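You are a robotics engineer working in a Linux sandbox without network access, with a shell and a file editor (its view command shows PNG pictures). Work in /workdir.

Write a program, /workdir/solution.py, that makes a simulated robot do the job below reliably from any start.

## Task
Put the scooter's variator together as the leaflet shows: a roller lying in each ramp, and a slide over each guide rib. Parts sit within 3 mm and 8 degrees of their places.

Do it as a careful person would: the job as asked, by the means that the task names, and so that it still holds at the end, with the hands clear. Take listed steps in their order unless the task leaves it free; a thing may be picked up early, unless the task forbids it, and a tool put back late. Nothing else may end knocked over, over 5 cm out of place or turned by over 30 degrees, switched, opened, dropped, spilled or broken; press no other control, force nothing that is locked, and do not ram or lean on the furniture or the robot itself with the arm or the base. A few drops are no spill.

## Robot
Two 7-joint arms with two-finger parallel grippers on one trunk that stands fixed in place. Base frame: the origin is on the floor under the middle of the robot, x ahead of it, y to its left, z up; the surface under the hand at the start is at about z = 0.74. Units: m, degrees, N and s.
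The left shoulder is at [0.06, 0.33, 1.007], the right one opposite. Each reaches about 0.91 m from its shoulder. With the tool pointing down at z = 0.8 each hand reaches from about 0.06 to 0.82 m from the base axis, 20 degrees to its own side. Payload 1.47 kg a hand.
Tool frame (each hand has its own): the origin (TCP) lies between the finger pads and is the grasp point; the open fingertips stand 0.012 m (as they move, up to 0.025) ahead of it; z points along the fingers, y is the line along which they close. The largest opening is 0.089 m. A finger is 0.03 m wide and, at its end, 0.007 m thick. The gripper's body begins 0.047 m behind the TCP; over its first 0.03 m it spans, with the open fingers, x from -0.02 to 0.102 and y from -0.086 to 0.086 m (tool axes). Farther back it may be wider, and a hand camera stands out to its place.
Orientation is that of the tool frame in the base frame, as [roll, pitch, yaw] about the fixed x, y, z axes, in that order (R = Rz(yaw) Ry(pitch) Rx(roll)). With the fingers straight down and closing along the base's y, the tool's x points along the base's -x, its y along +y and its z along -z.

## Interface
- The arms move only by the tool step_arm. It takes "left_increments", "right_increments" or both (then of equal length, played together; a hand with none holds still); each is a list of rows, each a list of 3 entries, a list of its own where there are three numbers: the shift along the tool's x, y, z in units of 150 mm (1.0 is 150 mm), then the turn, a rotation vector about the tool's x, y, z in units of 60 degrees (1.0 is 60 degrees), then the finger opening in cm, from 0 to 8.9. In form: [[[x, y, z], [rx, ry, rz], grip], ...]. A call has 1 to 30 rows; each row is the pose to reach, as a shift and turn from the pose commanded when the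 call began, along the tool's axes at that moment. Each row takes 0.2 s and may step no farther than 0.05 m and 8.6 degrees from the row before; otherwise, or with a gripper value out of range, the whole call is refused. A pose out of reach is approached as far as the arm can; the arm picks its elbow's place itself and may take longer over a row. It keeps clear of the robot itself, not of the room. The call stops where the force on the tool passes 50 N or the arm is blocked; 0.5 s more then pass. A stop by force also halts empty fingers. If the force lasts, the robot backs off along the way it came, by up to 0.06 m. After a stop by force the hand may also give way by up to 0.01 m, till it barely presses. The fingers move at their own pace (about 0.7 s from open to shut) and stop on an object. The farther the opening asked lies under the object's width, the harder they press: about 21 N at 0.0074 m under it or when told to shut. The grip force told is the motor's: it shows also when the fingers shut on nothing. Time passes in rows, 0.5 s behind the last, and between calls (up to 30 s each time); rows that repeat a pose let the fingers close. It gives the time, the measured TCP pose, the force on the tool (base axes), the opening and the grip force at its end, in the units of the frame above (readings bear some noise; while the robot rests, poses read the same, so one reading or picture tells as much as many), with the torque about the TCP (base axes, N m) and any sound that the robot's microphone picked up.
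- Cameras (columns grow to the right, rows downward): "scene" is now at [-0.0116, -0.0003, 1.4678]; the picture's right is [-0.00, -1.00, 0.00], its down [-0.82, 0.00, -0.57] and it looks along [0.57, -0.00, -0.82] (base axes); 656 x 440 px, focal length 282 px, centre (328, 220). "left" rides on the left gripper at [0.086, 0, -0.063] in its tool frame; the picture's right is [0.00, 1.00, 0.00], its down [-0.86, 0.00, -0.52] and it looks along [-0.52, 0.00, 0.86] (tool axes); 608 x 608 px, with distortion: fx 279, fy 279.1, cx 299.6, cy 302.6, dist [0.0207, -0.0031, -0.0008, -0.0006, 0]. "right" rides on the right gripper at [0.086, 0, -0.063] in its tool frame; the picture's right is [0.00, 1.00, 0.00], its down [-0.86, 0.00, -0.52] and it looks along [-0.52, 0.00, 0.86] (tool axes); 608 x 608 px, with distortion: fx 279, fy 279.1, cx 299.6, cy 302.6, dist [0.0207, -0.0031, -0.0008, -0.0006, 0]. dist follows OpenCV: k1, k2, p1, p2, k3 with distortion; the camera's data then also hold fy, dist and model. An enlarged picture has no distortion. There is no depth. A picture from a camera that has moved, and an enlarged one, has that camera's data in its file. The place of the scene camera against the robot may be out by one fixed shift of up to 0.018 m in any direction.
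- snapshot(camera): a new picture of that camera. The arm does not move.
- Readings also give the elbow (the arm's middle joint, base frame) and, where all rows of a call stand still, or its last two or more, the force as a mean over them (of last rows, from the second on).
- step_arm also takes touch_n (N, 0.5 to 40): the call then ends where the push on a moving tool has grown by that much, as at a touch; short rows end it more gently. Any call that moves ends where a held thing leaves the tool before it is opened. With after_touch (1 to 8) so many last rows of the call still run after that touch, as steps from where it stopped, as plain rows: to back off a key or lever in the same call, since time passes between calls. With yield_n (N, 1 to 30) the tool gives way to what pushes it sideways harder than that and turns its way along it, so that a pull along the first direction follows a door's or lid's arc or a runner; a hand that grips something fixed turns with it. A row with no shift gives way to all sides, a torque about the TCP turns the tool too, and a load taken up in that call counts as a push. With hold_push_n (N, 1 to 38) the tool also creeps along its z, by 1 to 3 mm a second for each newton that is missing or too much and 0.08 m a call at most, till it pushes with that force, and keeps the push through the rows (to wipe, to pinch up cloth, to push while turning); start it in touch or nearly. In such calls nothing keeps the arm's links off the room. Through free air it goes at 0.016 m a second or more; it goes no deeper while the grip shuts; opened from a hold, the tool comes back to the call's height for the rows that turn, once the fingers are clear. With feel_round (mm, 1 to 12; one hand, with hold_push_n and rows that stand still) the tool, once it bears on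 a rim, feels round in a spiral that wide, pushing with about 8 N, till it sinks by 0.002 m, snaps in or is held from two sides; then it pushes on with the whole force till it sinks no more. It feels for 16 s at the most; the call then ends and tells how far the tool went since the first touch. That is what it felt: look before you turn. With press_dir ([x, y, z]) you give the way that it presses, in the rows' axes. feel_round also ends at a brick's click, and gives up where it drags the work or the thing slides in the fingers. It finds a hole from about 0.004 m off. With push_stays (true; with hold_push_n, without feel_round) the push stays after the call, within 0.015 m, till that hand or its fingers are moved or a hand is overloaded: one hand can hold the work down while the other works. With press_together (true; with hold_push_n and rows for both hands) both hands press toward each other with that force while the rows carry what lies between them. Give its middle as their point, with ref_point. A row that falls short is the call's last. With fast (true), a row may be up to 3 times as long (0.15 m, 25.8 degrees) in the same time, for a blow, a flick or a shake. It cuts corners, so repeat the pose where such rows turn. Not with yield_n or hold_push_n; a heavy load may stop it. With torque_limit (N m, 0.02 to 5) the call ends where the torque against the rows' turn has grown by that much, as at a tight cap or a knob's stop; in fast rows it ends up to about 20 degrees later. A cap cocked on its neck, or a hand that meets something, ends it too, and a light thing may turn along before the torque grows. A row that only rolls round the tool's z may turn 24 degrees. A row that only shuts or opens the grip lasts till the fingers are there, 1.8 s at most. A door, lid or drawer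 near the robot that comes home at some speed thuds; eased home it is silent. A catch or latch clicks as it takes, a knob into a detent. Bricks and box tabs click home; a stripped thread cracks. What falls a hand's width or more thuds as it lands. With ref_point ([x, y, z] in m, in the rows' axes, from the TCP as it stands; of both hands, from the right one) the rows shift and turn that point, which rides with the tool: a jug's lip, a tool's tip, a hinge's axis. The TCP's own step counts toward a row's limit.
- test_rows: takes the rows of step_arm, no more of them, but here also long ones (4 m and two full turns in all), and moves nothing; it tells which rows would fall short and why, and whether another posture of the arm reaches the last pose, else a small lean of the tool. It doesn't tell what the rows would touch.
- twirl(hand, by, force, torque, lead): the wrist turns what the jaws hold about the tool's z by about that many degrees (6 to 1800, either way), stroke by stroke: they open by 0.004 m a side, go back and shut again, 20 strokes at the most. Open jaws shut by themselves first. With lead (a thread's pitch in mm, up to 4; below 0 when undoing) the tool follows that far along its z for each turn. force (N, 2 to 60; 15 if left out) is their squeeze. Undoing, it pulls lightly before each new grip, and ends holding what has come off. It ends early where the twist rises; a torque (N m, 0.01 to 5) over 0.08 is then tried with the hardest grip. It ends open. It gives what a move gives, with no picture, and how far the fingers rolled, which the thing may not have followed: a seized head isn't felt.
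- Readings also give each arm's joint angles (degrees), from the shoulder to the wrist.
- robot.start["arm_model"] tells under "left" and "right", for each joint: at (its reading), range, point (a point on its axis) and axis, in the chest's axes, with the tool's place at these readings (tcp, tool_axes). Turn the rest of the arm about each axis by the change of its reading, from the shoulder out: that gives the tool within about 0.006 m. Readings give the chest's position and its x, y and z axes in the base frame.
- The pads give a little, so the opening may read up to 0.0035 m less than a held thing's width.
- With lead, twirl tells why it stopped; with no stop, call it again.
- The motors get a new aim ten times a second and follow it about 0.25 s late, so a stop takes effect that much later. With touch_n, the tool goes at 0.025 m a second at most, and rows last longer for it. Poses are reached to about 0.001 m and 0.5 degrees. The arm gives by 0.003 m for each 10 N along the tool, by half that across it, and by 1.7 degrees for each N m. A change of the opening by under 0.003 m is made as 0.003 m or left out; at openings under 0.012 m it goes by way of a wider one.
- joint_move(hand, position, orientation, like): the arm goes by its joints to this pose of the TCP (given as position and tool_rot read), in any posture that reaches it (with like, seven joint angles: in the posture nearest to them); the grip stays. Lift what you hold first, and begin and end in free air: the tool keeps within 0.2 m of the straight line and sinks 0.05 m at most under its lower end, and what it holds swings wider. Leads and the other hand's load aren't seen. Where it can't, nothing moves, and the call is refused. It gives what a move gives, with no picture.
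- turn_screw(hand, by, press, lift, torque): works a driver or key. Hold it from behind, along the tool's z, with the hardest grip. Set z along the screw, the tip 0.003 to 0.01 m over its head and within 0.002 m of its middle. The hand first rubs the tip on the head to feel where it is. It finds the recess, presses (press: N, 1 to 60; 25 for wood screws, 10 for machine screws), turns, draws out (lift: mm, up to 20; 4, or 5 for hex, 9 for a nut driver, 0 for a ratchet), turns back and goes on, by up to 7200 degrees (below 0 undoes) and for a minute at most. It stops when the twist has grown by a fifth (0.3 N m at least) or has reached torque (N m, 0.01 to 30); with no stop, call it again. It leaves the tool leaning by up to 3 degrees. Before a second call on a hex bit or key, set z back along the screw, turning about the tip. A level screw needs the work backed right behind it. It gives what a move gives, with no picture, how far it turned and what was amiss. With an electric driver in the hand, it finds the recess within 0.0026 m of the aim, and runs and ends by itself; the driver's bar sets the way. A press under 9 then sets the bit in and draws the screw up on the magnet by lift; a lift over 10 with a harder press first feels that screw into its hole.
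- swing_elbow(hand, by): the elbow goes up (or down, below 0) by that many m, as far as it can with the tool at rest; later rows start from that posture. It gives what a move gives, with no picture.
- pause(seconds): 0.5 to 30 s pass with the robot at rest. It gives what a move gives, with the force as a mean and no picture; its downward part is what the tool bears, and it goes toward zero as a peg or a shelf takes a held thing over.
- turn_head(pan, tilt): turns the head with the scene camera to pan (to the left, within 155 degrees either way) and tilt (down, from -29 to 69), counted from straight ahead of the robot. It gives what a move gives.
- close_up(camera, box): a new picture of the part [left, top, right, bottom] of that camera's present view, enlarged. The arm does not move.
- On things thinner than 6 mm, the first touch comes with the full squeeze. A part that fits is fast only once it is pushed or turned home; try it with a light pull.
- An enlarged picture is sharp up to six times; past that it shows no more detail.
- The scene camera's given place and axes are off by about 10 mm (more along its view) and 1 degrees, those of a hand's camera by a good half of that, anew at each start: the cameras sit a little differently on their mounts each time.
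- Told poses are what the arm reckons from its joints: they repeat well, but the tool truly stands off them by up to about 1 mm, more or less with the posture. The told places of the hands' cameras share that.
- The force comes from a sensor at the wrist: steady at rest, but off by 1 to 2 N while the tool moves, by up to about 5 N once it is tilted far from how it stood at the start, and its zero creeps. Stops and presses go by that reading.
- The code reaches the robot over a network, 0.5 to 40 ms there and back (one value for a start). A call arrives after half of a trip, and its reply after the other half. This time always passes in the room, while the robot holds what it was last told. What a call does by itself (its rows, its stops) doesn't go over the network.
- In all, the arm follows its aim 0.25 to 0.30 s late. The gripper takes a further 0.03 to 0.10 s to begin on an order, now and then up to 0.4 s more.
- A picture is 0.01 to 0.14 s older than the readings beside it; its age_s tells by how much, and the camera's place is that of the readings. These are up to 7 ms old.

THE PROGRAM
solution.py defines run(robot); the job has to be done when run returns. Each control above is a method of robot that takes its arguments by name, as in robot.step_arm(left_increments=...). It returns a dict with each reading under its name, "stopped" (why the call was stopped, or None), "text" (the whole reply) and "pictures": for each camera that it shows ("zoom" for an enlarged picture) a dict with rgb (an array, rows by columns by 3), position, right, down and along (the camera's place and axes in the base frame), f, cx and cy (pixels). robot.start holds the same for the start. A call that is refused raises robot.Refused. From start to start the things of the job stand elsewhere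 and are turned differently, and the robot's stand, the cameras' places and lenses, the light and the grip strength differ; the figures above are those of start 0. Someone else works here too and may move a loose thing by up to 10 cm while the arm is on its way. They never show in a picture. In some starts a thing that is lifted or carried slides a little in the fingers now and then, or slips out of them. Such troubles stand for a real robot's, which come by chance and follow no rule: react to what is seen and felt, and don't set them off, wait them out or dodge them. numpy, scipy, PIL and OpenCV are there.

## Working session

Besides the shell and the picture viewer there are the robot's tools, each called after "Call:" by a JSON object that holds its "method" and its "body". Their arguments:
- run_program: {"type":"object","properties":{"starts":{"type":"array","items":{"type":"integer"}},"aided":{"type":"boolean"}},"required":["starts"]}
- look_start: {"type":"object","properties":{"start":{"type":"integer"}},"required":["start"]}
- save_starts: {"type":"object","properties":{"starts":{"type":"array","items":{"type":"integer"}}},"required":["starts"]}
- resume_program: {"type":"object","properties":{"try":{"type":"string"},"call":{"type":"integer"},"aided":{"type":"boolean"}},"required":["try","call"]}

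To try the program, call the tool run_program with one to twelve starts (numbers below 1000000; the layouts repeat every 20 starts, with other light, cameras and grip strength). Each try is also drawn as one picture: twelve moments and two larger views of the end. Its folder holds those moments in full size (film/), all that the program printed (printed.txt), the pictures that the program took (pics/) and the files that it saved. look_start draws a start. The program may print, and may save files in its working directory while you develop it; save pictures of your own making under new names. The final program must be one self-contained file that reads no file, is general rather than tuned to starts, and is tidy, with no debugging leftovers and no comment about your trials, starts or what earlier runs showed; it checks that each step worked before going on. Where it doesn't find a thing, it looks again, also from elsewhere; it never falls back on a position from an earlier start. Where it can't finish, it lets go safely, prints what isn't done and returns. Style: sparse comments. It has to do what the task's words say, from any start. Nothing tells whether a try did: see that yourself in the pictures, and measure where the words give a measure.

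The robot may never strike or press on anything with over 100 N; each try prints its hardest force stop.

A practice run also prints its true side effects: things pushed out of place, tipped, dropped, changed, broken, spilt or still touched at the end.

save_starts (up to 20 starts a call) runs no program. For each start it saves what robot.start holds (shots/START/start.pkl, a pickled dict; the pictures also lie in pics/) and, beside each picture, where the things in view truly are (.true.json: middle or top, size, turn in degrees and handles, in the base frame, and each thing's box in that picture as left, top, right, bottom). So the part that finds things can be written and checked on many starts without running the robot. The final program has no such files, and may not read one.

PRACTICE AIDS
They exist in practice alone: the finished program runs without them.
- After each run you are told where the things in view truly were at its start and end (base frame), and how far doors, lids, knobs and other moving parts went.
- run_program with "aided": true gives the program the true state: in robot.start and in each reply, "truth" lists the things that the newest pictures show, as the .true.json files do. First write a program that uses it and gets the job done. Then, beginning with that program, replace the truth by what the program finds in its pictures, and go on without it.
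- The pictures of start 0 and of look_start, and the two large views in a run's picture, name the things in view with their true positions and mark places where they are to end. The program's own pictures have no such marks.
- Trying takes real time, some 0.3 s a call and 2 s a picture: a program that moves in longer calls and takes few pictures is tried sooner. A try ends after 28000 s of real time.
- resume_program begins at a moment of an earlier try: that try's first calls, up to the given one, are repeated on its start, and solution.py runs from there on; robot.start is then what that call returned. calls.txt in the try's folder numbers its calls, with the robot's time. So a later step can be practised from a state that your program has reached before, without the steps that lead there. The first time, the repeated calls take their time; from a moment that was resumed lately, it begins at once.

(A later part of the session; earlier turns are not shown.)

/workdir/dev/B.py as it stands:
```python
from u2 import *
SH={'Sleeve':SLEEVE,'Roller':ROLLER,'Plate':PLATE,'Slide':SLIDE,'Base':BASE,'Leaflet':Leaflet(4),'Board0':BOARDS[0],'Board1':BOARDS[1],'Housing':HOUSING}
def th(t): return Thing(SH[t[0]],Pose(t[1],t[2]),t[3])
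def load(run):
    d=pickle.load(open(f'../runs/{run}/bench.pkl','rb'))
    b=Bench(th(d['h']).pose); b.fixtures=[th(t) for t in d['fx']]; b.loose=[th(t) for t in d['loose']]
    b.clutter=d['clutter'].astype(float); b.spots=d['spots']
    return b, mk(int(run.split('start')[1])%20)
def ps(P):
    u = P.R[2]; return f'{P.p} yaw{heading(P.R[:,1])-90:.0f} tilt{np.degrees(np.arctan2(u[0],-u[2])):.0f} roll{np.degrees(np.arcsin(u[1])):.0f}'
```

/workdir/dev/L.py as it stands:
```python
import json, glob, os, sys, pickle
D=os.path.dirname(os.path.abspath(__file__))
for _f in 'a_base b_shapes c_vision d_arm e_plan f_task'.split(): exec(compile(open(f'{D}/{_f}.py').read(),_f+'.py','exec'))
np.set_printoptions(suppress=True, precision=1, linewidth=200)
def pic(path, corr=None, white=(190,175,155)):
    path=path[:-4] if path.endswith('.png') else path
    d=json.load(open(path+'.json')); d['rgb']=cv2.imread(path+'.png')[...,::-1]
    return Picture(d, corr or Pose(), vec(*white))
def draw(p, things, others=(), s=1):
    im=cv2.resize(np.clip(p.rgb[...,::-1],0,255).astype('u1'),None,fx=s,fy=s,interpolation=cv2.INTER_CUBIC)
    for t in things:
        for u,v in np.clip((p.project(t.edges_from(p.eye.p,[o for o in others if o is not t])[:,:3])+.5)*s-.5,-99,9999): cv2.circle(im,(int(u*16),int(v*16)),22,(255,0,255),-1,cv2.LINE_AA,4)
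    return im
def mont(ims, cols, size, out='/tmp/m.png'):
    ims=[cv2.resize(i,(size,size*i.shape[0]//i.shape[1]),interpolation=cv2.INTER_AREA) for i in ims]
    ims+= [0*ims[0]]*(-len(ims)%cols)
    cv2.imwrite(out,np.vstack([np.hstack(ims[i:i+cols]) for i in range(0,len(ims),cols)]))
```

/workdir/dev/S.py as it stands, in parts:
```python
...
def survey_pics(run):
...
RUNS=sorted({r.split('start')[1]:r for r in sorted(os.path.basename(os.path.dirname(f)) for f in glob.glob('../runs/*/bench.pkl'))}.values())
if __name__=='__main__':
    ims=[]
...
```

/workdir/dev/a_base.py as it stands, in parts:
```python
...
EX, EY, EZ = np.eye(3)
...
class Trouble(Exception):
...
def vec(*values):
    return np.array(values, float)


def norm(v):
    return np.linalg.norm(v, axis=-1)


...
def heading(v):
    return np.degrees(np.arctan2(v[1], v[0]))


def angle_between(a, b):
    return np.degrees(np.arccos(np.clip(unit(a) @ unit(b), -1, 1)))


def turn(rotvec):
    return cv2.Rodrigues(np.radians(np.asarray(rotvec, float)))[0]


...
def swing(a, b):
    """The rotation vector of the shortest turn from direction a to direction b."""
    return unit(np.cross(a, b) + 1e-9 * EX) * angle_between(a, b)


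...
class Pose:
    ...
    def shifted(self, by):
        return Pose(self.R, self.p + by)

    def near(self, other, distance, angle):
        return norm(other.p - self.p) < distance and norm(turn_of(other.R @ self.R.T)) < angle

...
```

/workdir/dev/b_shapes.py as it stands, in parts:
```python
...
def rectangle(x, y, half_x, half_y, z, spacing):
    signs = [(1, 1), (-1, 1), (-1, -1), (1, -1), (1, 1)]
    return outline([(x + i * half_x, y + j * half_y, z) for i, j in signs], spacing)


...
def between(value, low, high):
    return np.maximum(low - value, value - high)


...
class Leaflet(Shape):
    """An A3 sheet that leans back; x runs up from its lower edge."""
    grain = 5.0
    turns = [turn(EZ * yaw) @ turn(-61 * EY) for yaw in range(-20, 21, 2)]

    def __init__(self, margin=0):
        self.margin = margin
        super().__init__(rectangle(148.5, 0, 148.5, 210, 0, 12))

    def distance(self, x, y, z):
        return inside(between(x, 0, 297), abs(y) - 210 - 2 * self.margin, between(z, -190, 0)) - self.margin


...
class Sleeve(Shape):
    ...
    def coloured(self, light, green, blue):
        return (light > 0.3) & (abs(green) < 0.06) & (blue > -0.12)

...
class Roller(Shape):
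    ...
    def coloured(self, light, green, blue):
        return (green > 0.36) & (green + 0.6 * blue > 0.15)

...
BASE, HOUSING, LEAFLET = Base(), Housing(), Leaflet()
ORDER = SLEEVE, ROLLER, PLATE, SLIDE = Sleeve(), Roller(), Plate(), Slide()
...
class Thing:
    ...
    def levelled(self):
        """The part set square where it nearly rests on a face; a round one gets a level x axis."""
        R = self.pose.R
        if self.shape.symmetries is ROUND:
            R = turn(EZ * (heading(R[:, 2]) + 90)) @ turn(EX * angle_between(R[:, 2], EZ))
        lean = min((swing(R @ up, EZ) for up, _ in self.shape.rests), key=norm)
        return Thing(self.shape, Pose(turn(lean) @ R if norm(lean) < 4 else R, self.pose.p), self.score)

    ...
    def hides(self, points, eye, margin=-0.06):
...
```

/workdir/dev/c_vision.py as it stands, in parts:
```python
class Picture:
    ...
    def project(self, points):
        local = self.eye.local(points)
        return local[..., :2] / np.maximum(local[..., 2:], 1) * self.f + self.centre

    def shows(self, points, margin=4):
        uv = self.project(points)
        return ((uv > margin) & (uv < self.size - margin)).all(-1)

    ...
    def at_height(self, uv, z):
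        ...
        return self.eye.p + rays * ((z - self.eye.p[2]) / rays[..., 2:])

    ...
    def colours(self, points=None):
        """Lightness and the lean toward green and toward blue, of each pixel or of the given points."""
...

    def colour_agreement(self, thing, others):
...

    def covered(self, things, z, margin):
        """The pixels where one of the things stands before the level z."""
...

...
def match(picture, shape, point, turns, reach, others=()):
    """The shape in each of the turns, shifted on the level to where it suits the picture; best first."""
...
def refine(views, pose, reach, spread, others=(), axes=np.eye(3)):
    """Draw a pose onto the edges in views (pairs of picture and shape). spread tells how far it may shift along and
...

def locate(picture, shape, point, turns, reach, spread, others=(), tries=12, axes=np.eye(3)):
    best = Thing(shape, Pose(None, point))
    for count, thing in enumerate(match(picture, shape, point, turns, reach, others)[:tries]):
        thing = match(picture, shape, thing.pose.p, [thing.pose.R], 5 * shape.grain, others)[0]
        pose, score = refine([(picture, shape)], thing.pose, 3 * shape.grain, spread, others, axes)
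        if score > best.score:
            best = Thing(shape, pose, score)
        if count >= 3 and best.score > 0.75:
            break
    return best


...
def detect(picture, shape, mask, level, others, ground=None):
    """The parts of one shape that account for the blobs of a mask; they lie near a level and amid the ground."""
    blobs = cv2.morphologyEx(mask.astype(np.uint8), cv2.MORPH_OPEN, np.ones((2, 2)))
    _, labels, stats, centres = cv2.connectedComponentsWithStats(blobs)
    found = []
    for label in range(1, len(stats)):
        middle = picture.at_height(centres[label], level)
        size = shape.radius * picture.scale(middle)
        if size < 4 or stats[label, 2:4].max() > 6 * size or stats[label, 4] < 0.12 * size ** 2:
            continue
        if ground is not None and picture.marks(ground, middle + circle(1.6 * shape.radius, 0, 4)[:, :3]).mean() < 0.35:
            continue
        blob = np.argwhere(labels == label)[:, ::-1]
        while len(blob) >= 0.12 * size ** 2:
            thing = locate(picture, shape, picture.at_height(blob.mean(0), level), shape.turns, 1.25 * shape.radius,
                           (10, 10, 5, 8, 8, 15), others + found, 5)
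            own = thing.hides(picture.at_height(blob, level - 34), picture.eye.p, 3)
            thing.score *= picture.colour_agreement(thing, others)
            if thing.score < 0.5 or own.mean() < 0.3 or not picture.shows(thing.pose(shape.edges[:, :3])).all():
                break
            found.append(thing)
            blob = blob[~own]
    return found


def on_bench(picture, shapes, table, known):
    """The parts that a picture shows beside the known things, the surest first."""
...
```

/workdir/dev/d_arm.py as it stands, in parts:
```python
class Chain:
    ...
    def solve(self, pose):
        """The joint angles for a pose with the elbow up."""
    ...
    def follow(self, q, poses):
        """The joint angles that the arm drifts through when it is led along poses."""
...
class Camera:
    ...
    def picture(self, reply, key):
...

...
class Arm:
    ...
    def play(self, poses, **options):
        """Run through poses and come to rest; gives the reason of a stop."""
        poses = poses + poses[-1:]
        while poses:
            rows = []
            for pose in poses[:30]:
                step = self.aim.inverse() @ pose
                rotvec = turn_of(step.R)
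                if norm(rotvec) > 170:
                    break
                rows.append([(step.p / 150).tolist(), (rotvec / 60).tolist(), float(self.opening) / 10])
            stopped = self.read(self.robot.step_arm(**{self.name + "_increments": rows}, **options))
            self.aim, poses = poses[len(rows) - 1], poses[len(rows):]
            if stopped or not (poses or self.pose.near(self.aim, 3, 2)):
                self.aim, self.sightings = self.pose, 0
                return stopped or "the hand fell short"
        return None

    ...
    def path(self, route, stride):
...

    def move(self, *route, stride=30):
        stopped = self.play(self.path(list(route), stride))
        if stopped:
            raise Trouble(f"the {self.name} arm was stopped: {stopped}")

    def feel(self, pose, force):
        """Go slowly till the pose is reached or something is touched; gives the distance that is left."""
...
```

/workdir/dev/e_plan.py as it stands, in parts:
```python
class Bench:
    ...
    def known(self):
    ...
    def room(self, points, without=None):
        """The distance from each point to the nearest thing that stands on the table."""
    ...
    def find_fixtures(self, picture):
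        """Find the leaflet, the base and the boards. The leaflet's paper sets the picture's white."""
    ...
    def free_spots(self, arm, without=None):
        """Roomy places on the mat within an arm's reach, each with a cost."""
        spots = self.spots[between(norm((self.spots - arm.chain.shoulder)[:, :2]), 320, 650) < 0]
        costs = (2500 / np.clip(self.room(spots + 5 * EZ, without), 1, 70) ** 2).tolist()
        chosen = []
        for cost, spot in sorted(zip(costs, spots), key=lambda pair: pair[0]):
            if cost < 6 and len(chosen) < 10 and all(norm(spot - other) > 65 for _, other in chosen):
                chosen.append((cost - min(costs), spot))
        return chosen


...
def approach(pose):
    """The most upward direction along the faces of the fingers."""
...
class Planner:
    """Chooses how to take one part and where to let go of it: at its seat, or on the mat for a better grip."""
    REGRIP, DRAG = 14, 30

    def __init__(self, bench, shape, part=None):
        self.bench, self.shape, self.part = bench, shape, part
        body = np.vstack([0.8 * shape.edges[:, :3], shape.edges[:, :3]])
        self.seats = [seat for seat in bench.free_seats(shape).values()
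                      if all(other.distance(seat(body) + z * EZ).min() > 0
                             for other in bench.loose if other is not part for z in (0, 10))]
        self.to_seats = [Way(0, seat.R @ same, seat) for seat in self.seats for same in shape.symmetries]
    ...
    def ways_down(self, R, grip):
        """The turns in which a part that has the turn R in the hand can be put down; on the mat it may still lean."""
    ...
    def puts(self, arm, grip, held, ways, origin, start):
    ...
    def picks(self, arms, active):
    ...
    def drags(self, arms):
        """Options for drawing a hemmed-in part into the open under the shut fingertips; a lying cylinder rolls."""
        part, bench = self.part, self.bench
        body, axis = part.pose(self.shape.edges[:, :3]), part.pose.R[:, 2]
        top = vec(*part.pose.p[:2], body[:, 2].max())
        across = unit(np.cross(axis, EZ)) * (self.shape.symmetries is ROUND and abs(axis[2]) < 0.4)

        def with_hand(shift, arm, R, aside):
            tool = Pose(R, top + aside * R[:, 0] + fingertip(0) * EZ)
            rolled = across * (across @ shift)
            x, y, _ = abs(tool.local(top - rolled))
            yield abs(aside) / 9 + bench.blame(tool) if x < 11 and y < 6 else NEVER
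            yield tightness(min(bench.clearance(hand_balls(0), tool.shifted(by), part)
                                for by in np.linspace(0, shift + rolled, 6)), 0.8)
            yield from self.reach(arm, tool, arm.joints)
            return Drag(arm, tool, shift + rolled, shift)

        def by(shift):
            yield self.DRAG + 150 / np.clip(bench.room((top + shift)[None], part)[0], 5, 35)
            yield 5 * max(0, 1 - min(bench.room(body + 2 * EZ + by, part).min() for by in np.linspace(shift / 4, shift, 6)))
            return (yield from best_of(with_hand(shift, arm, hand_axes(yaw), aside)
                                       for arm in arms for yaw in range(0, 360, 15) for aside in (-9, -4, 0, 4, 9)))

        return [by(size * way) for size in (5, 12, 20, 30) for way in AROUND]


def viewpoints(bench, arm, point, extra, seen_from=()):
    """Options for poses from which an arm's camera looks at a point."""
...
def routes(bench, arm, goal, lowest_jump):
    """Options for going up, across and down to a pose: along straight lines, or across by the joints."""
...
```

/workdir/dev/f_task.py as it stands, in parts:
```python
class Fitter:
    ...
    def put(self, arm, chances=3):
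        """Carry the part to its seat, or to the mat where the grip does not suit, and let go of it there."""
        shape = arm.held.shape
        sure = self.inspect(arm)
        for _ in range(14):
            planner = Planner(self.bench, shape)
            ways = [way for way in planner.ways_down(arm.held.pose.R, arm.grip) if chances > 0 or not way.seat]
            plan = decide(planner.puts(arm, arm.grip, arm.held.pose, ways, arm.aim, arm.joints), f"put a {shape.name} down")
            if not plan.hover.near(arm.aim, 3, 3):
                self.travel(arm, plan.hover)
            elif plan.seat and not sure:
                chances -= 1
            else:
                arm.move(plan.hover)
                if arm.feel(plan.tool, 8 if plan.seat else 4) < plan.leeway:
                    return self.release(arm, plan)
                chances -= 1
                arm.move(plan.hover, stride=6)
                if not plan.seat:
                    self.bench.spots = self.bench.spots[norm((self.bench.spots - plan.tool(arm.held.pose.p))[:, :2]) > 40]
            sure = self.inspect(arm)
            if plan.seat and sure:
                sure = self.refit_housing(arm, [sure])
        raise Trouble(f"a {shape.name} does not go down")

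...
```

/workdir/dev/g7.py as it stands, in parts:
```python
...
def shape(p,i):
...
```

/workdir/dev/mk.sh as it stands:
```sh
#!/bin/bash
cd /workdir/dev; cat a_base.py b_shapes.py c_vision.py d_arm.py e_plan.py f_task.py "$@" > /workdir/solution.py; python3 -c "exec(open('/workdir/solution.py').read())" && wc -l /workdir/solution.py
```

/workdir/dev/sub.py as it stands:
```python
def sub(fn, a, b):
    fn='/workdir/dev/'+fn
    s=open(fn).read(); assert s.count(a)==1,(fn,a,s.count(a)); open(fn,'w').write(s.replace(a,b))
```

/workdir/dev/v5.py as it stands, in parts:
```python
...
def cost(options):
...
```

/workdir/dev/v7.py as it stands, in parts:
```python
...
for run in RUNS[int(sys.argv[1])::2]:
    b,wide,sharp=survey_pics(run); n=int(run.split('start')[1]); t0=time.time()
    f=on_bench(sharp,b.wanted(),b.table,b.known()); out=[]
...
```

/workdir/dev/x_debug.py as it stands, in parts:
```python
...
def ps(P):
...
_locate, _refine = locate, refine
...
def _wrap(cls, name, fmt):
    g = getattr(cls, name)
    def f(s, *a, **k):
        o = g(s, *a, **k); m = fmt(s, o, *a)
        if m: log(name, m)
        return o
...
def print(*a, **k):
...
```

```bash
cd /workdir/dev; sed -n '/survey/,+16p' ../runs/013_start14/log.txt | head -17 | grep Roller;sed -n '/survey/,+16p' ../runs/012_start2/log.txt | head -17 | grep -c Roller; cat > v8.py <<'EOF'
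from S import *
import L
ims=[]
for run,sh,p in (('014_start8',SLEEVE,(748,-249,759)),('013_start14',ROLLER,(606,120,757)),('012_start2',ROLLER,(602,310,759))):
    b,wide,sharp=survey_pics(run); p=vec(*p)
    def d(picture,shape,mask,*a,d0=detect):
        u,v=sharp.project(p).astype(int); ims.append(np.hstack([x[v-80:v+80,u-80:u+80] for x in (sharp.rgb[...,::-1],np.dstack([mask,mask,shape.coloured(*sharp.colours())])*255)]).astype('u1')); return d0(picture,shape,mask,*a)
    def l(picture,shape,point,*a,l0=locate):
        t=l0(picture,shape,point,*a)
        if norm(point-p)<60: print(point,t.pose.p,t.score,picture.colour_agreement(t,b.known()))
        return t
    L.detect=d; L.locate=l
    on_bench(sharp,[sh],b.table,b.known())
mont(ims,2,640)
EOF
python3 v8.py
```

```text
   Roller [584.8 376.2 756. ] up[0.0, 1.0, 0.0] yaw33 s0.82
   Roller [368.  420.4 747.7] up[0.0, 1.0, 0.0] yaw99 s0.80
   Roller [385.6  56.3 747.7] up[0.0, 1.0, 0.0] yaw16 s0.80
   Roller [336.1 331.5 747.7] up[0.0, 1.0, -0.0] yaw20 s0.72
6
[615.8  88.7 752.7] [603.3 104.  752.9] 0.9480813194301378 0.0
[611.6 155.1 752.7] [592.9 153.1 752.8] 0.8935920510021235 0.0
[597.9 304.  753.1] [587.7 296.1 753. ] 0.7655931419449212 1
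[607.3 310.8 753.1] [588.7 296.7 752.5] 0.8190352639109587 1
```

View /tmp/m.png

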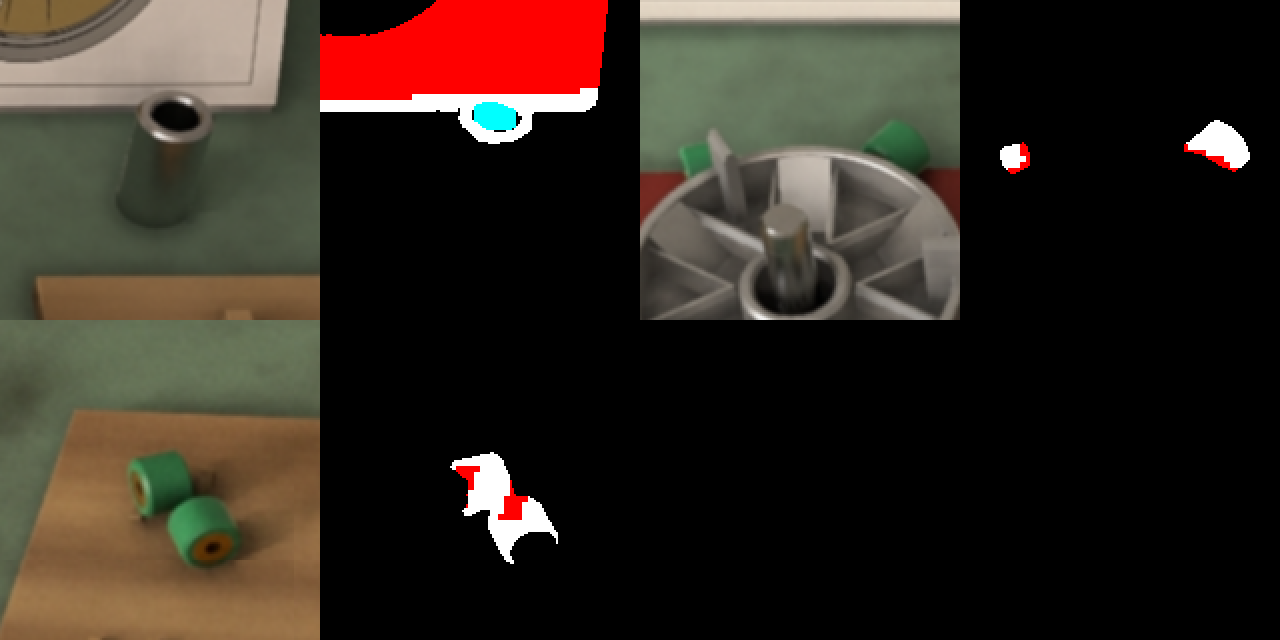

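```bash
cd /workdir/dev; cat > v9.py <<'EOF'
from S import *
ims=[]
for run in RUNS[::2]+RUNS[-1:]+RUNS[1:2]:
    b,wide,sharp=survey_pics(run); b.find_fixtures(wide); t=b.fixtures[0]; print(run,t.pose.p-b.centre.p,angle_between(t.pose.R[:,2],EZ).round(1))
    u,v=(wide.project(t.pose(vec(148,0,0)))*2).astype(int)
    ims.append(draw(wide,[t],s=2)[v-150:v+170,u-220:u+220])
mont(ims,3,440)
EOF
python3 v9.py
```

```text
012_start2 [147.9  21.4   2.1] 62.2
013_start12 [ 136.6 -109.3    2.1] 62.6
013_start19 [129.1  11.9   2.1] 61.4
014_start1 [126.3 -41.2   2.1] 61.8
014_start18 [139.  -63.4   2.1] 63.2
014_start6 [147.6 -20.7   2.1] 62.3
014_start8 [161.6  -7.5   2.1] 63.1
012_start9 [152.8  -1.1   2.1] 61.8
```

View /tmp/m.png

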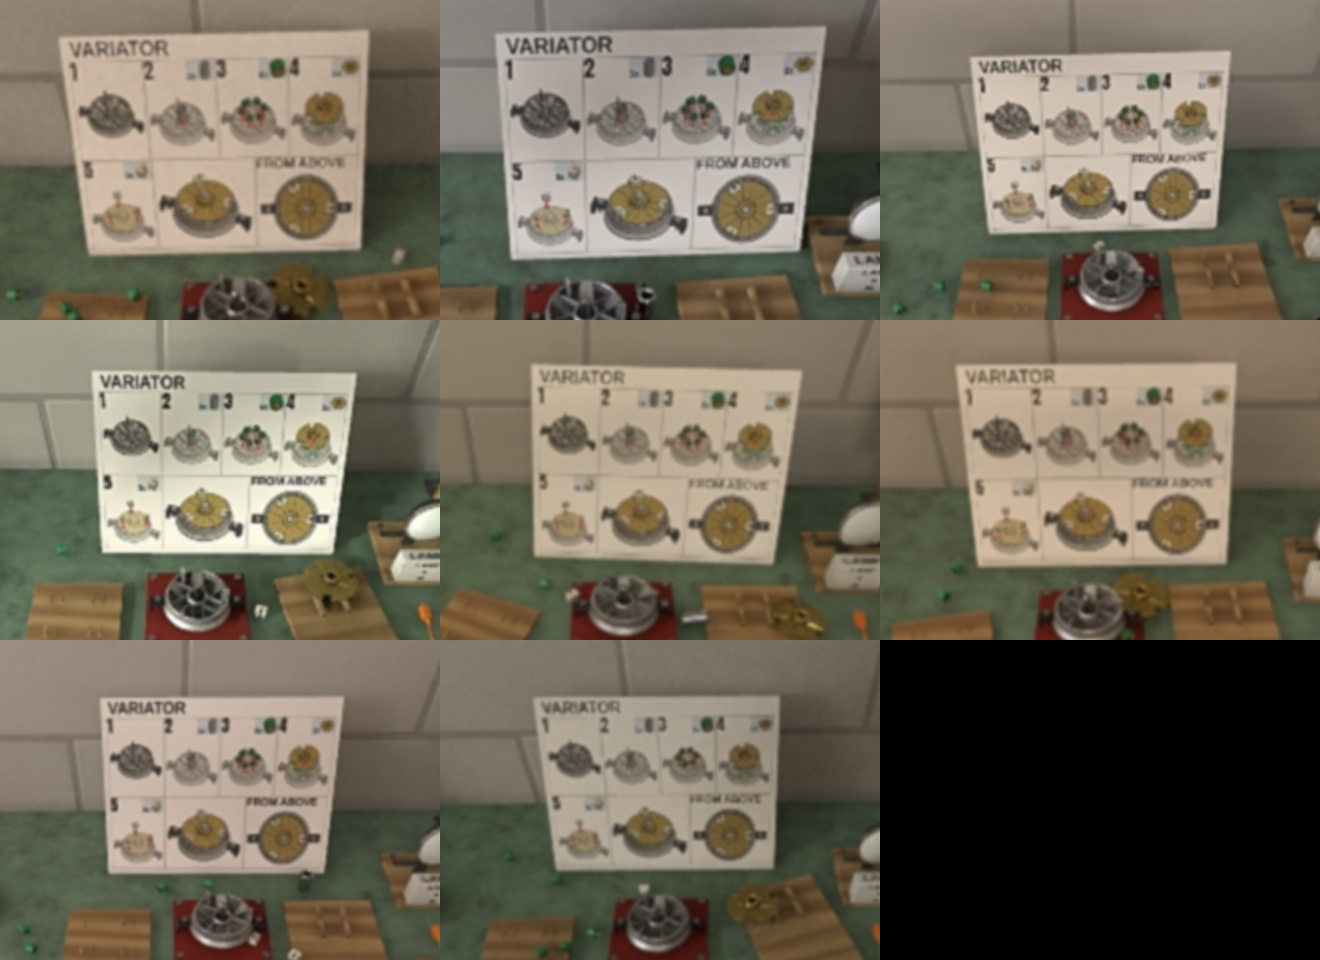

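```bash
cd /workdir/dev; cat > v9.py <<'EOF'
from S import *
ims=[]
for run in ('014_start8','014_start18','014_start4'):
    b,wide,sharp=survey_pics(run); t=Thing(LEAFLET,b.fixtures[0].pose)
    u,v=(sharp.project(t.pose(vec(0,0,0)))).astype(int)
    im=draw(sharp,[t]); m=sharp.covered(b.fixtures[:1],b.table,0); im[m,0]//=2
    ims.append(im[v-80:v+50,u-400:u+400])
mont(ims,1,1000)
EOF
python3 v9.py
```

```text
(no output)
```

View /tmp/m.png

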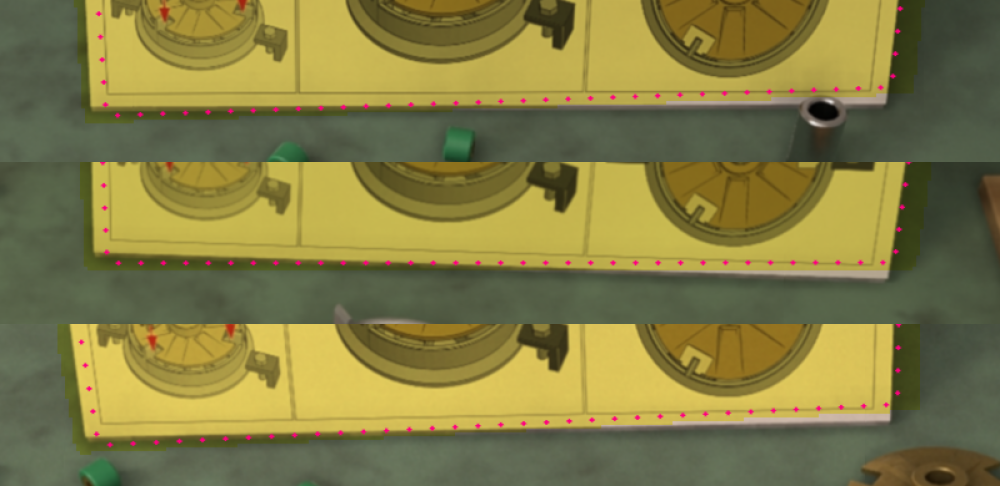

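```bash
cd /workdir/dev; cat > v9.py <<'EOF'
from S import *
ims=[]
for run in ('014_start8','014_start18'):
    b,wide,sharp=survey_pics(run); t=Thing(LEAFLET,b.fixtures[0].pose); print(t.pose.p,t.pose.R.round(3).tolist())
    u,v=(3*wide.project(t.pose(vec(148,0,0)))).astype(int)
    ims.append(draw(wide,[t],s=3)[v-180:v+170,u-250:u+250])
    for y in (-120,0,120):
        for m in match(wide,LEAFLET,b.centre.p+(150,y,2),LEAFLET.turns,100)[:3]:
            P,s=refine([(wide,LEAFLET)],m.pose,15,(20,20,.5,.3,2,5)); print(m.pose.p,round(heading(m.pose.R[:,1])-90),round(m.score,2),P.p,round(heading(P.R[:,1])-90,1),round(s,2))
    P,s=refine([(wide,LEAFLET)],t.pose,25,(20,20,20,5,5,5)); print('free',P.p,P.R.round(3).tolist(),s)
mont(ims,2,640)
EOF
python3 v9.py
```

```text
[798.4 -93.  741.3] [[0.452, -0.049, -0.891], [0.024, 0.999, -0.042], [0.892, -0.003, 0.452]]
[ 803.3 -107.9  741.2] 8 0.43 [798.2 -93.9 741.3] 3.1 0.87
[ 803.3 -107.9  741.2] 6 0.42 [798.  -93.4 741.3] 2.8 0.87
[ 803.  -198.1  741.2] 2 0.36 [ 803.1 -199.3  741.2] 3.1 0.52
[794.8 -90.7 741.2] 2 0.83 [790.3 -85.7 741.3] 0.2 0.79
[794.8 -86.  741.2] 0 0.82 [790.3 -85.4 741.3] 0.1 0.8
[794.8 -81.2 741.2] -2 0.8 [790.3 -85.  741.3] -0.1 0.8
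[794.5 -40.9 741.2] 2 0.41 [793.6 -41.4 741.3] 2.0 0.56
[802.6 -64.9 741.2] -10 0.38 [790.6 -84.1 741.3] -0.5 0.78
[802.6 -64.9 741.2] -8 0.37 [790.6 -84.3 741.3] -0.4 0.78
free [778.6 -87.  753.7] [[0.49, -0.041, -0.871], [0.006, 0.999, -0.044], [0.872, 0.016, 0.49]] 0.9414084646979008
[775.7 -98.3 741.8] [[0.451, -0.008, -0.892], [0.005, 1.0, -0.006], [0.892, -0.002, 0.451]]
[778.2 -93.3 741.7] -2 0.72 [769.2 -91.4 741.7] -2.2 0.78
[778.3 -98.  741.7] 0 0.7 [775.1 -97.4 741.8] 0.2 0.78
[778.2 -88.6 741.7] -4 0.67 [769.3 -91.  741.7] -2.3 0.78
[779.3 -90.7 741.7] -4 0.68 [769.3 -91.  741.7] -2.3 0.77
[771.4 -90.3 741.7] -2 0.66 [769.2 -91.2 741.7] -2.2 0.78
[779.2 -86.1 741.7] -6 0.65 [769.2 -90.8 741.7] -2.3 0.78
[779.4  14.6 741.7] -2 0.29 [774.8  16.6 741.7] -2.8 0.49
[779.3  24.  741.7] -4 0.29 [774.8  19.5 741.7] -2.9 0.48
[787.3  24.1 741.7] -6 0.29 [775.6  18.5 741.7] -3.4 0.5
free [757.  -92.2 755.1] [[0.503, -0.002, -0.864], [-0.018, 1.0, -0.013], [0.864, 0.023, 0.503]] 0.9337394893961205
```

View /tmp/m.png

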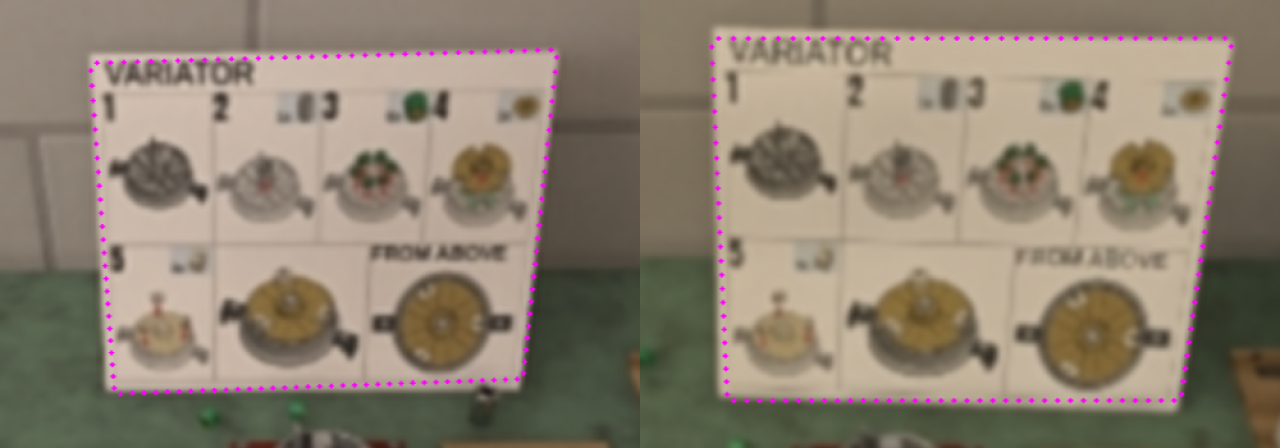

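```bash
cd /workdir/dev; python3 - <<'EOF'
from sub import sub
sub('b_shapes.py','turn(-61 * EY)','turn(-60 * EY)')
sub('b_shapes.py','rectangle(148.5, 0, 148.5, 210, 0, 12)','rectangle(151.5, 0, 151.5, 214, 0, 12)')
sub('b_shapes.py','between(x, 0, 297), abs(y) - 210 - 2 * self.margin','between(x, 0, 303), abs(y) - 214 - self.margin')
sub('b_shapes.py','"""An A3 sheet that leans back;','"""A card that leans back;')
sub('c_vision.py','''def locate(picture, shape, point, turns, reach, spread, others=(), tries=12, axes=np.eye(3)):''',
'''def locate(picture, shape, point, turns, reach, spread, others=(), tries=12, axes=np.eye(3), weight=lambda thing: 1):''')
sub('c_vision.py','''        if score > best.score:
            best''','''        score *= weight(Thing(shape, pose))
        if score > best.score:
            best''')
sub('c_vision.py','''    blobs = cv2.morphologyEx(mask''','''    def own(thing):
        return thing.hides(picture.at_height(blob, level - 34), picture.eye.p, 3)

    def weight(thing):
        return picture.colour_agreement(thing, others) * (own(thing).mean() > 0.3)

    blobs = cv2.morphologyEx(mask''')
sub('c_vision.py','''            thing = locate(picture, shape, picture.at_height(blob.mean(0), level), shape.turns, 1.25 * shape.radius,
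                           (10, 10, 5, 8, 8, 15), others + found, 5)
            own = thing.hides(picture.at_height(blob, level - 34), picture.eye.p, 3)
            thing.score *= picture.colour_agreement(thing, others)
            if thing.score < 0.5 or own.mean() < 0.3 or not picture.shows(thing.pose(shape.edges[:, :3])).all():
                break
            found.append(thing)
            blob = blob[~own]''','''            thing = locate(picture, shape, picture.at_height(blob.mean(0), level), shape.turns,
                           shape.radius + 6 * (shape is SLEEVE), (10, 10, 5, 8, 8, 15), others + found, 6, weight=weight)
            if thing.score < 0.5 or not picture.shows(thing.pose(shape.edges[:, :3])).all():
                break
            found.append(thing)
            blob = blob[~own(thing)]''')
sub('x_debug.py','''tries=12, axes=np.eye(3)):
    t = _locate(picture, shape, point, turns, reach, spread, others, tries, axes)''','''*a, **k):
    t = _locate(picture, shape, point, turns, reach, spread, others, *a, **k)''')
sub('d_arm.py','''            if stopped or not (poses or self.pose.near(self.aim, 3, 2)):
                self.aim, self.sightings = self.pose, 0
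                return stopped or "the hand fell short"
        return None''','''            if stopped or not self.pose.near(self.aim, 2, 1.5):
                self.aim, self.sightings = self.pose, 0
            if stopped:
                return stopped
        return None''')
sub('d_arm.py','''        stopped = self.play(self.path(list(route), stride))
        if stopped:
            raise Trouble(f"the {self.name} arm was stopped: {stopped}")

    def feel''','''        for rest in (route, route[-1:]):
            if stopped := self.play(self.path(list(rest), stride)):
                raise Trouble(f"the {self.name} arm was stopped: {stopped}")
            if self.pose.near(route[-1], 2, 1.5):
                return
        raise Trouble(f"the {self.name} hand fell short")

    def feel''')
EOF
sed -i 's/^    for y in (-120,0,120):/    for y in (0,):/' v9.py; python3 v9.py; sed -i 's/; t0=time.time()/; b.find_fixtures(wide); t0=time.time()/' v7.py; python3 v7.py 0 > /tmp/a & python3 v7.py 1; wait; cat /tmp/a
```

```text
[798.4 -93.  741.3] [[0.452, -0.049, -0.891], [0.024, 0.999, -0.042], [0.892, -0.003, 0.452]]
[794.8 -86.  741.2] 0 0.93 [792.5 -87.3 741.2] 0.6 0.95
[794.8 -90.7 741.2] 2 0.9 [792.4 -88.  741.2] 0.9 0.95
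[794.9 -81.2 741.2] -2 0.82 [792.4 -86.7 741.2] 0.4 0.95
free [791.5 -88.4 741.7] [[0.499, -0.043, -0.865], [0.004, 0.999, -0.047], [0.866, 0.02, 0.499]] 0.9568593422185341
[775.7 -98.3 741.8] [[0.451, -0.008, -0.892], [0.005, 1.0, -0.006], [0.892, -0.002, 0.451]]
[771.3 -90.3 741.7] -2 0.94 [771.4 -92.2 741.7] -2.0 0.94
[771.3 -90.3 741.7] -4 0.92 [771.5 -92.3 741.7] -2.1 0.94
[771.3 -85.7 741.7] -6 0.83 [771.5 -92.  741.7] -2.2 0.94
free [770.  -93.8 742.8] [[0.511, 0.002, -0.86], [-0.019, 1.0, -0.009], [0.86, 0.021, 0.51]] 0.9442090192061345
012_start9 26 ['sleeve 0.76 e1.1', 'FALSE sleeve [ 711. -353.  760.] 0.60', 'FALSE sleeve [ 706. -458.  751.] 0.51']
013_start14 21 ['sleeve 0.61 e3.0', 'FALSE sleeve [642. -99. 756.] 0.52', 'MISS roller [604. 150. 757.]', 'FALSE slide [310. -91. 748.] 0.51', 'FALSE slide [331. -91. 746.] 0.51']
013_start3 25 ['sleeve 0.83 e0.7', 'FALSE sleeve [ 736. -617.  761.] 0.53', 'FALSE sleeve [331. -67. 762.] 0.52', 'FALSE sleeve [ 745. -634.  758.] 0.51', 'FALSE slide [585.  10. 746.] 0.53']
014_start15 25 ['sleeve 0.80 e1.2', 'FALSE sleeve [573.  -6. 760.] 0.63', 'FALSE sleeve [ 690. -585.  758.] 0.57', 'FALSE sleeve [349. -49. 761.] 0.51']
014_start4 22 ['sleeve 0.77 e1.4', 'FALSE sleeve [681. 126. 760.] 0.57', 'FALSE sleeve [ 415. -160.  760.] 0.52']
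014_start8 17 ['sleeve 0.76 e2.5', 'FALSE sleeve [ 815. -461.  756.] 0.59', 'FALSE sleeve [ 598. -143.  777.] 0.57', 'FALSE sleeve [ 861. -647.  760.] 0.56', 'FALSE sleeve [ 859. -632.  759.] 0.53']
012_start2 21 ['sleeve 0.81 e1.8']
013_start12 23 ['sleeve 0.77 e2.5', 'FALSE sleeve [ 666. -356.  756.] 0.60', 'FALSE sleeve [294. -33. 762.] 0.54']
013_start19 22 ['sleeve 0.88 e1.3', 'FALSE sleeve [ 740. -525.  760.] 0.57', 'FALSE sleeve [530. -21. 786.] 0.54', 'FALSE sleeve [ 388. -128.  755.] 0.53', 'FALSE sleeve [ 685. -576.  757.] 0.52']
014_start1 24 ['sleeve 0.90 e1.3', 'FALSE sleeve [ 689. -579.  758.] 0.60', 'FALSE sleeve [ 690. -586.  760.] 0.56', 'FALSE sleeve [ 476. -159.  757.] 0.54', 'FALSE sleeve [ 771. -512.  760.] 0.53']
014_start18 30 ['sleeve 0.81 e1.5', 'FALSE sleeve [ 861. -584.  759.] 0.54', 'FALSE sleeve [ 818. -407.  752.] 0.53', 'FALSE slide [ 624. -140.  747.] 0.61', 'FALSE slide [ 629. -140.  750.] 0.60']
014_start6 14 ['sleeve 0.62 e0.7', 'FALSE sleeve [567.  55. 766.] 0.58']
```

```bash
cd /workdir/dev; python3 - <<'EOF'
from sub import sub
sub('d_arm.py','if stopped or not self.pose.near(self.aim, 2, 1.5):','if stopped or not (poses or self.pose.near(self.aim, 2, 1.5)):')
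sub('e_plan.py','''        costs = (2500 / np.clip(self.room(spots + 5 * EZ, without), 1, 70) ** 2).tolist()''','''        costs = sum((enough / np.clip(self.room(spots + z * EZ, without), 1, 1.4 * enough)) ** 2
                    for z, enough in ((5, 50), (160, 100))).tolist()''')
sub('e_plan.py','if cost < 6 and len(chosen)','if cost < 8 and len(chosen)')
sub('e_plan.py','''            yield self.DRAG + 150 / np.clip(bench.room((top + shift)[None], part)[0], 5, 35)
''','''            before, after = bench.room(top + [0 * shift, shift], part)
            yield self.DRAG + self.REGRIP * quarters + 150 / np.clip(after, 5, 35) + before / 2 - (after - before) / 10
''')
sub('e_plan.py','''        top = vec(*part.pose.p[:2], body[:, 2].max())
''','''        top = vec(*part.pose.p[:2], body[:, 2].max())
        _, quarters = max(self.shape.rests, key=lambda rest: part.pose.R[2] @ rest[0])
''')
sub('e_plan.py','REGRIP, DRAG = 14, 30','REGRIP, DRAG = 14, 28')
sub('f_task.py','''                arm.move(plan.hover)
                if arm.feel''','''                arm.move(plan.hover)
                self.bench.spots = self.bench.spots[norm((self.bench.spots - plan.tool(arm.held.pose.p))[:, :2]) > 40]
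                if arm.feel''')
sub('f_task.py','''                if not plan.seat:
                    self.bench.spots = self.bench.spots[norm((self.bench.spots - plan.tool(arm.held.pose.p))[:, :2]) > 40]
''','')
EOF
grep -n "map_clutter" *.py | grep -v "^[tuvS]"; grep -A12 "DRAG" ../runs/014_start6/log.txt | grep -v "^left\|^   [A-Z]" | cut -c1-170 | head -8; grep -A14 "^\[124\|^\[125" ../runs/014_start6/log.txt | grep "Roller" | head -8; grep -A6 "^\[379" ../runs/014_start6/log.txt | head -3 | cut -c1-150; grep "examine Slide" ../runs/014_start6/log.txt | cut -c1-90 | sed -n 1,12p
```

```text
e_plan.py:44:                self.map_clutter(self.overview, self.explained + [thing])
e_plan.py:89:    def map_clutter(self, picture, explained):
f_task.py:72:        self.bench.map_clutter(wide, self.bench.known())
f_task.py:124:        bench.map_clutter(wide, bench.known() + bench.loose)
[109 c62]   plan take a roller cost38.4 13.5s DRAG left [601.9   1.  791. ] yaw60 tilt0 roll0 [-11.6  -3.2   0. ] [-11.6  -3.1   0. ]
[111 c63]     close_i s0.89 c1.0 d [-0.2  0.3 -0.2] [ 0.  -0.  -0.1]
[113 c63] set_opening 0 gap0.0 F[-0.1, -0.4, 0.1] sq22.6
[114 c63]   STOP stopped in row 11 (left hand): the force on the tool changed by as much as was asked; the commanded pose now lies on the row's line, as far along as t
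[114 c63] feel left2.4 err[0.  0.7 2.3] F[-0.2, -0.1, 0.6] q[ 32.  43.  -1.  84.   1.  53. -89.]
[116 c63] TROUBLE the left arm was stopped: the hand fell short [ 32.5  39.9  -0.6  86.3   0.4  54.1 -88.4] [590.3  -1.1 811.9] yaw60 tilt-0 roll0 t: 233.0
[126 c76] survey 
--
[379 c204]   STOP stopped in row 11 (left hand): the force on the tool changed by as much as was asked; the commanded pose now lies on the row's line,
[379 c204] feel left3.4 err[ 1.  -0.5  3.2] F[-0.5, -0.2, 0.4] q[  35.   34.    6.  103.   -4.   44. -107.]
[381 c204]   plan look there cost6.5 0.0s left [486.1 -50.5 865. ] yaw40 tilt0 roll0
[252 c108]     examine Slide [529.8  20.9 748.3] up[0.0, -0.0, 1.0] yaw-145 s0.90 c1.0 d [
[271 c113]     examine Slide [571.1  56.8 756.6] up[0.0, -0.0, 1.0] yaw121 s0.95 c1.0 d [ 
[289 c118]     examine Slide [449.9  62.9 748.6] up[-0.0, -0.0, 1.0] yaw136 s0.90 c1.0 d [
[291 c119]     examine Slide [450.2  62.9 748.4] up[-0.0, -0.0, 1.0] yaw136 s0.93 c1.0 d [
[312 c122]     examine Slide [ 560.7 -300.2  747.8] up[-0.0, -0.0, 1.0] yaw-95 s0.84 c1.0 
[333 c133]     examine Slide [489.3 -35.2 748. ] up[-0.0, -0.0, -1.0] yaw-175 s0.88 c1.0 d
[362 c167]     examine Slide [494.  -34.9 748.1] up[-0.0, -0.0, -1.0] yaw-175 s0.88 c1.0 d
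[371 c184]     examine Slide [499.3 -35.1 748. ] up[0.0, -0.0, -1.0] yaw-175 s0.84 c1.0 d 
[373 c185]     examine Slide [499.3 -35.2 748. ] up[0.0, -0.0, -1.0] yaw-175 s0.90 c1.0 d 
[392 c212]     examine Slide [504.3 -35.9 748. ] up[-0.0, -0.0, -1.0] yaw-175 s0.89 c1.0 d
[401 c230]     examine Slide [508.9 -35.4 748.1] up[-0.0, -0.0, -1.0] yaw-175 s0.87 c1.0 d
[403 c231]     examine Slide [509.2 -35.2 748.2] up[-0.0, -0.0, -1.0] yaw-175 s0.88 c1.0 d
```

```bash
cd /workdir/dev; cat > mc.py <<'EOF'
from v5 import *
from S import RUNS
seed=int(sys.argv[1]); T0=time.time()
def go(b,a,G,log):
    if Pose(G.R,(*G.p[:2],a.aim.p[2])).near(a.aim,4,5): poses,q=[],None
    else:
        c,o=cost(routes(b,a,G,0))
        if not o: log.append(f'NOROUTE {a.name} {ps(a.aim)} {a.joints.round()} -> {ps(G)}'); b.failed.append(G); return False
        if c>25: log.append(f'route{c:.0f}')
        poses,q=o
    if q is not None: a.joints=q; a.aim=poses[2]; poses=poses[3:]
    a.joints=a.chain.follow(a.joints,a.path(poses+[G],20))[-1]; a.aim=a.pose=G; return True
def case(i):
    rng=np.random.default_rng(i); run=RUNS[rng.integers(len(RUNS))]; b,arms=load(run)
    sh=ORDER[rng.choice([0,1,1,1,2,3,3,3])]
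    for s in ORDER[:ORDER.index(sh)]:
        for k in range(len(s.seats)): b.seated[s,k]=s.seats[k]
    for k in rng.permutation(len(sh.seats))[1:]: b.seated[sh,k]=sh.seats[k]
    b.loose=[t for t in b.loose if ORDER.index(t.shape)>ORDER.index(sh) and t.score>.65]
    while True:
        rests=sh.rests if sh in (SLIDE,PLATE) else sh.rests[1:3]
        R=turn(EZ*rng.uniform(0,360))@turn(swing(rests[rng.integers(len(rests))][0],EZ))
        p=b.centre.p+(vec(rng.uniform(-100,100),rng.uniform(-110,110),0) if rng.random()<.4 else vec(rng.uniform(-230,190),rng.uniform(-340,340),0))
        body=Pose(R,p)(sh.edges[:,:3]); dz=b.table-body[:,2].min()
        ok=[z for z in (0,8,9) if b.room(np.r_[body,[p]]+(dz+z+.1)*EZ).min()>0 and (z==0 or b.room((p+4*EZ)[None])[0]<0)]
        if ok: break
    t=Thing(sh,Pose(R,p+(dz+ok[0])*EZ),.9).levelled(); b.loose.append(t)
    for a in arms: a.aim=a.pose=a.parking; a.joints=a.chain.solve(a.parking)
    return run,b,arms,t
def sim(i):
    run,b,arms,t=case(i); sh=t.shape; act=None
    log=[f'{i} {run} {sh.name} rel{(t.pose.p-b.centre.p).round()} up{t.pose.R[2].round()}']
    def use(a):
        nonlocal act
        if act and act is not a: act.opening=act.gap=89; go(b,act,act.parking,log)
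        act=a
    for step in range(7):
        c,o=cost([x for a in arms for x in viewpoints(b,a,t.pose.p,norm(t.pose.p-a.chain.shoulder)/100+(a is not act))])
        if not o: log.append('NOVIEW'); break
        use(o[0]); act.opening=act.gap=89; go(b,*o,log)
        pl=Planner(b,sh,t); c,o=cost(pl.picks(arms,act)+pl.drags(arms))
        if not o: log.append('NOPICK'); break
        use(o.arm); a=o.arm; a.opening=a.gap=30 if isinstance(o,Drag) else o.opening
        if not go(b,a,o.tool.shifted(35*approach(o.tool)),log): b.failed.append(o.tool); continue
        if isinstance(o,Drag):
            log.append(f'drag{c:.0f}/{norm(o.shift):.0f}'); b.failed.append(o.tool); t.pose=t.pose.shifted(o.shift); continue
        log.append(f'pick{c:.0f}'); b.loose.remove(t); a.held=Thing(sh,o.held); a.grip=o.grip; a.opening=a.gap=o.grip.width
        for _ in range(4):
            pl=Planner(b,sh); c,p=cost(pl.puts(a,o.grip,o.held,pl.ways_down(o.held.R,o.grip),a.aim,a.joints))
            if not p or go(b,a,p.hover,log): break
        a.held=None
        if not p: log.append('NOPUT'); break
        if p.seat: log.append('OK'); break
        P=p.tool@o.held; lean=min((swing(P.R@u,EZ) for u,_ in sh.rests),key=norm); R=turn(lean)@P.R
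        t=Thing(sh,Pose(R,(*P.p[:2],b.table-(sh.edges[:,:3]@R[2]).min())),.9).levelled(); b.loose.append(t); b.spots=b.spots[norm((b.spots-P.p)[:,:2])>40]
    print(*log,flush=True)
if __name__=='__main__':
  for i in range(seed,seed+1000):
    if time.time()-T0>float(sys.argv[2]): break
    sim(i)
EOF
./mk.sh x_debug.py; (OMP_NUM_THREADS=1 nice python3 mc.py 0 2000 > /tmp/mc0 2>&1 &); sleep 60; cat /tmp/mc0
```

```text
1801 /workdir/solution.py
0 014_start6 slide rel[163. 215.   8.] up[0. 0. 1.] NOPICK
1 013_start3 ramp plate rel[-114. -231.   12.] up[0. 0. 1.] pick0 OK
2 014_start6 roller rel[-167.  -46.    9.] up[0. 1. 0.] pick3 OK
3 014_start4 sleeve rel[-190.  -45.   19.] up[ 0.  0. -1.] pick2 OK
4 014_start18 slide rel[ -2. 274.  18.] up[0. 0. 1.] pick1 OK
```

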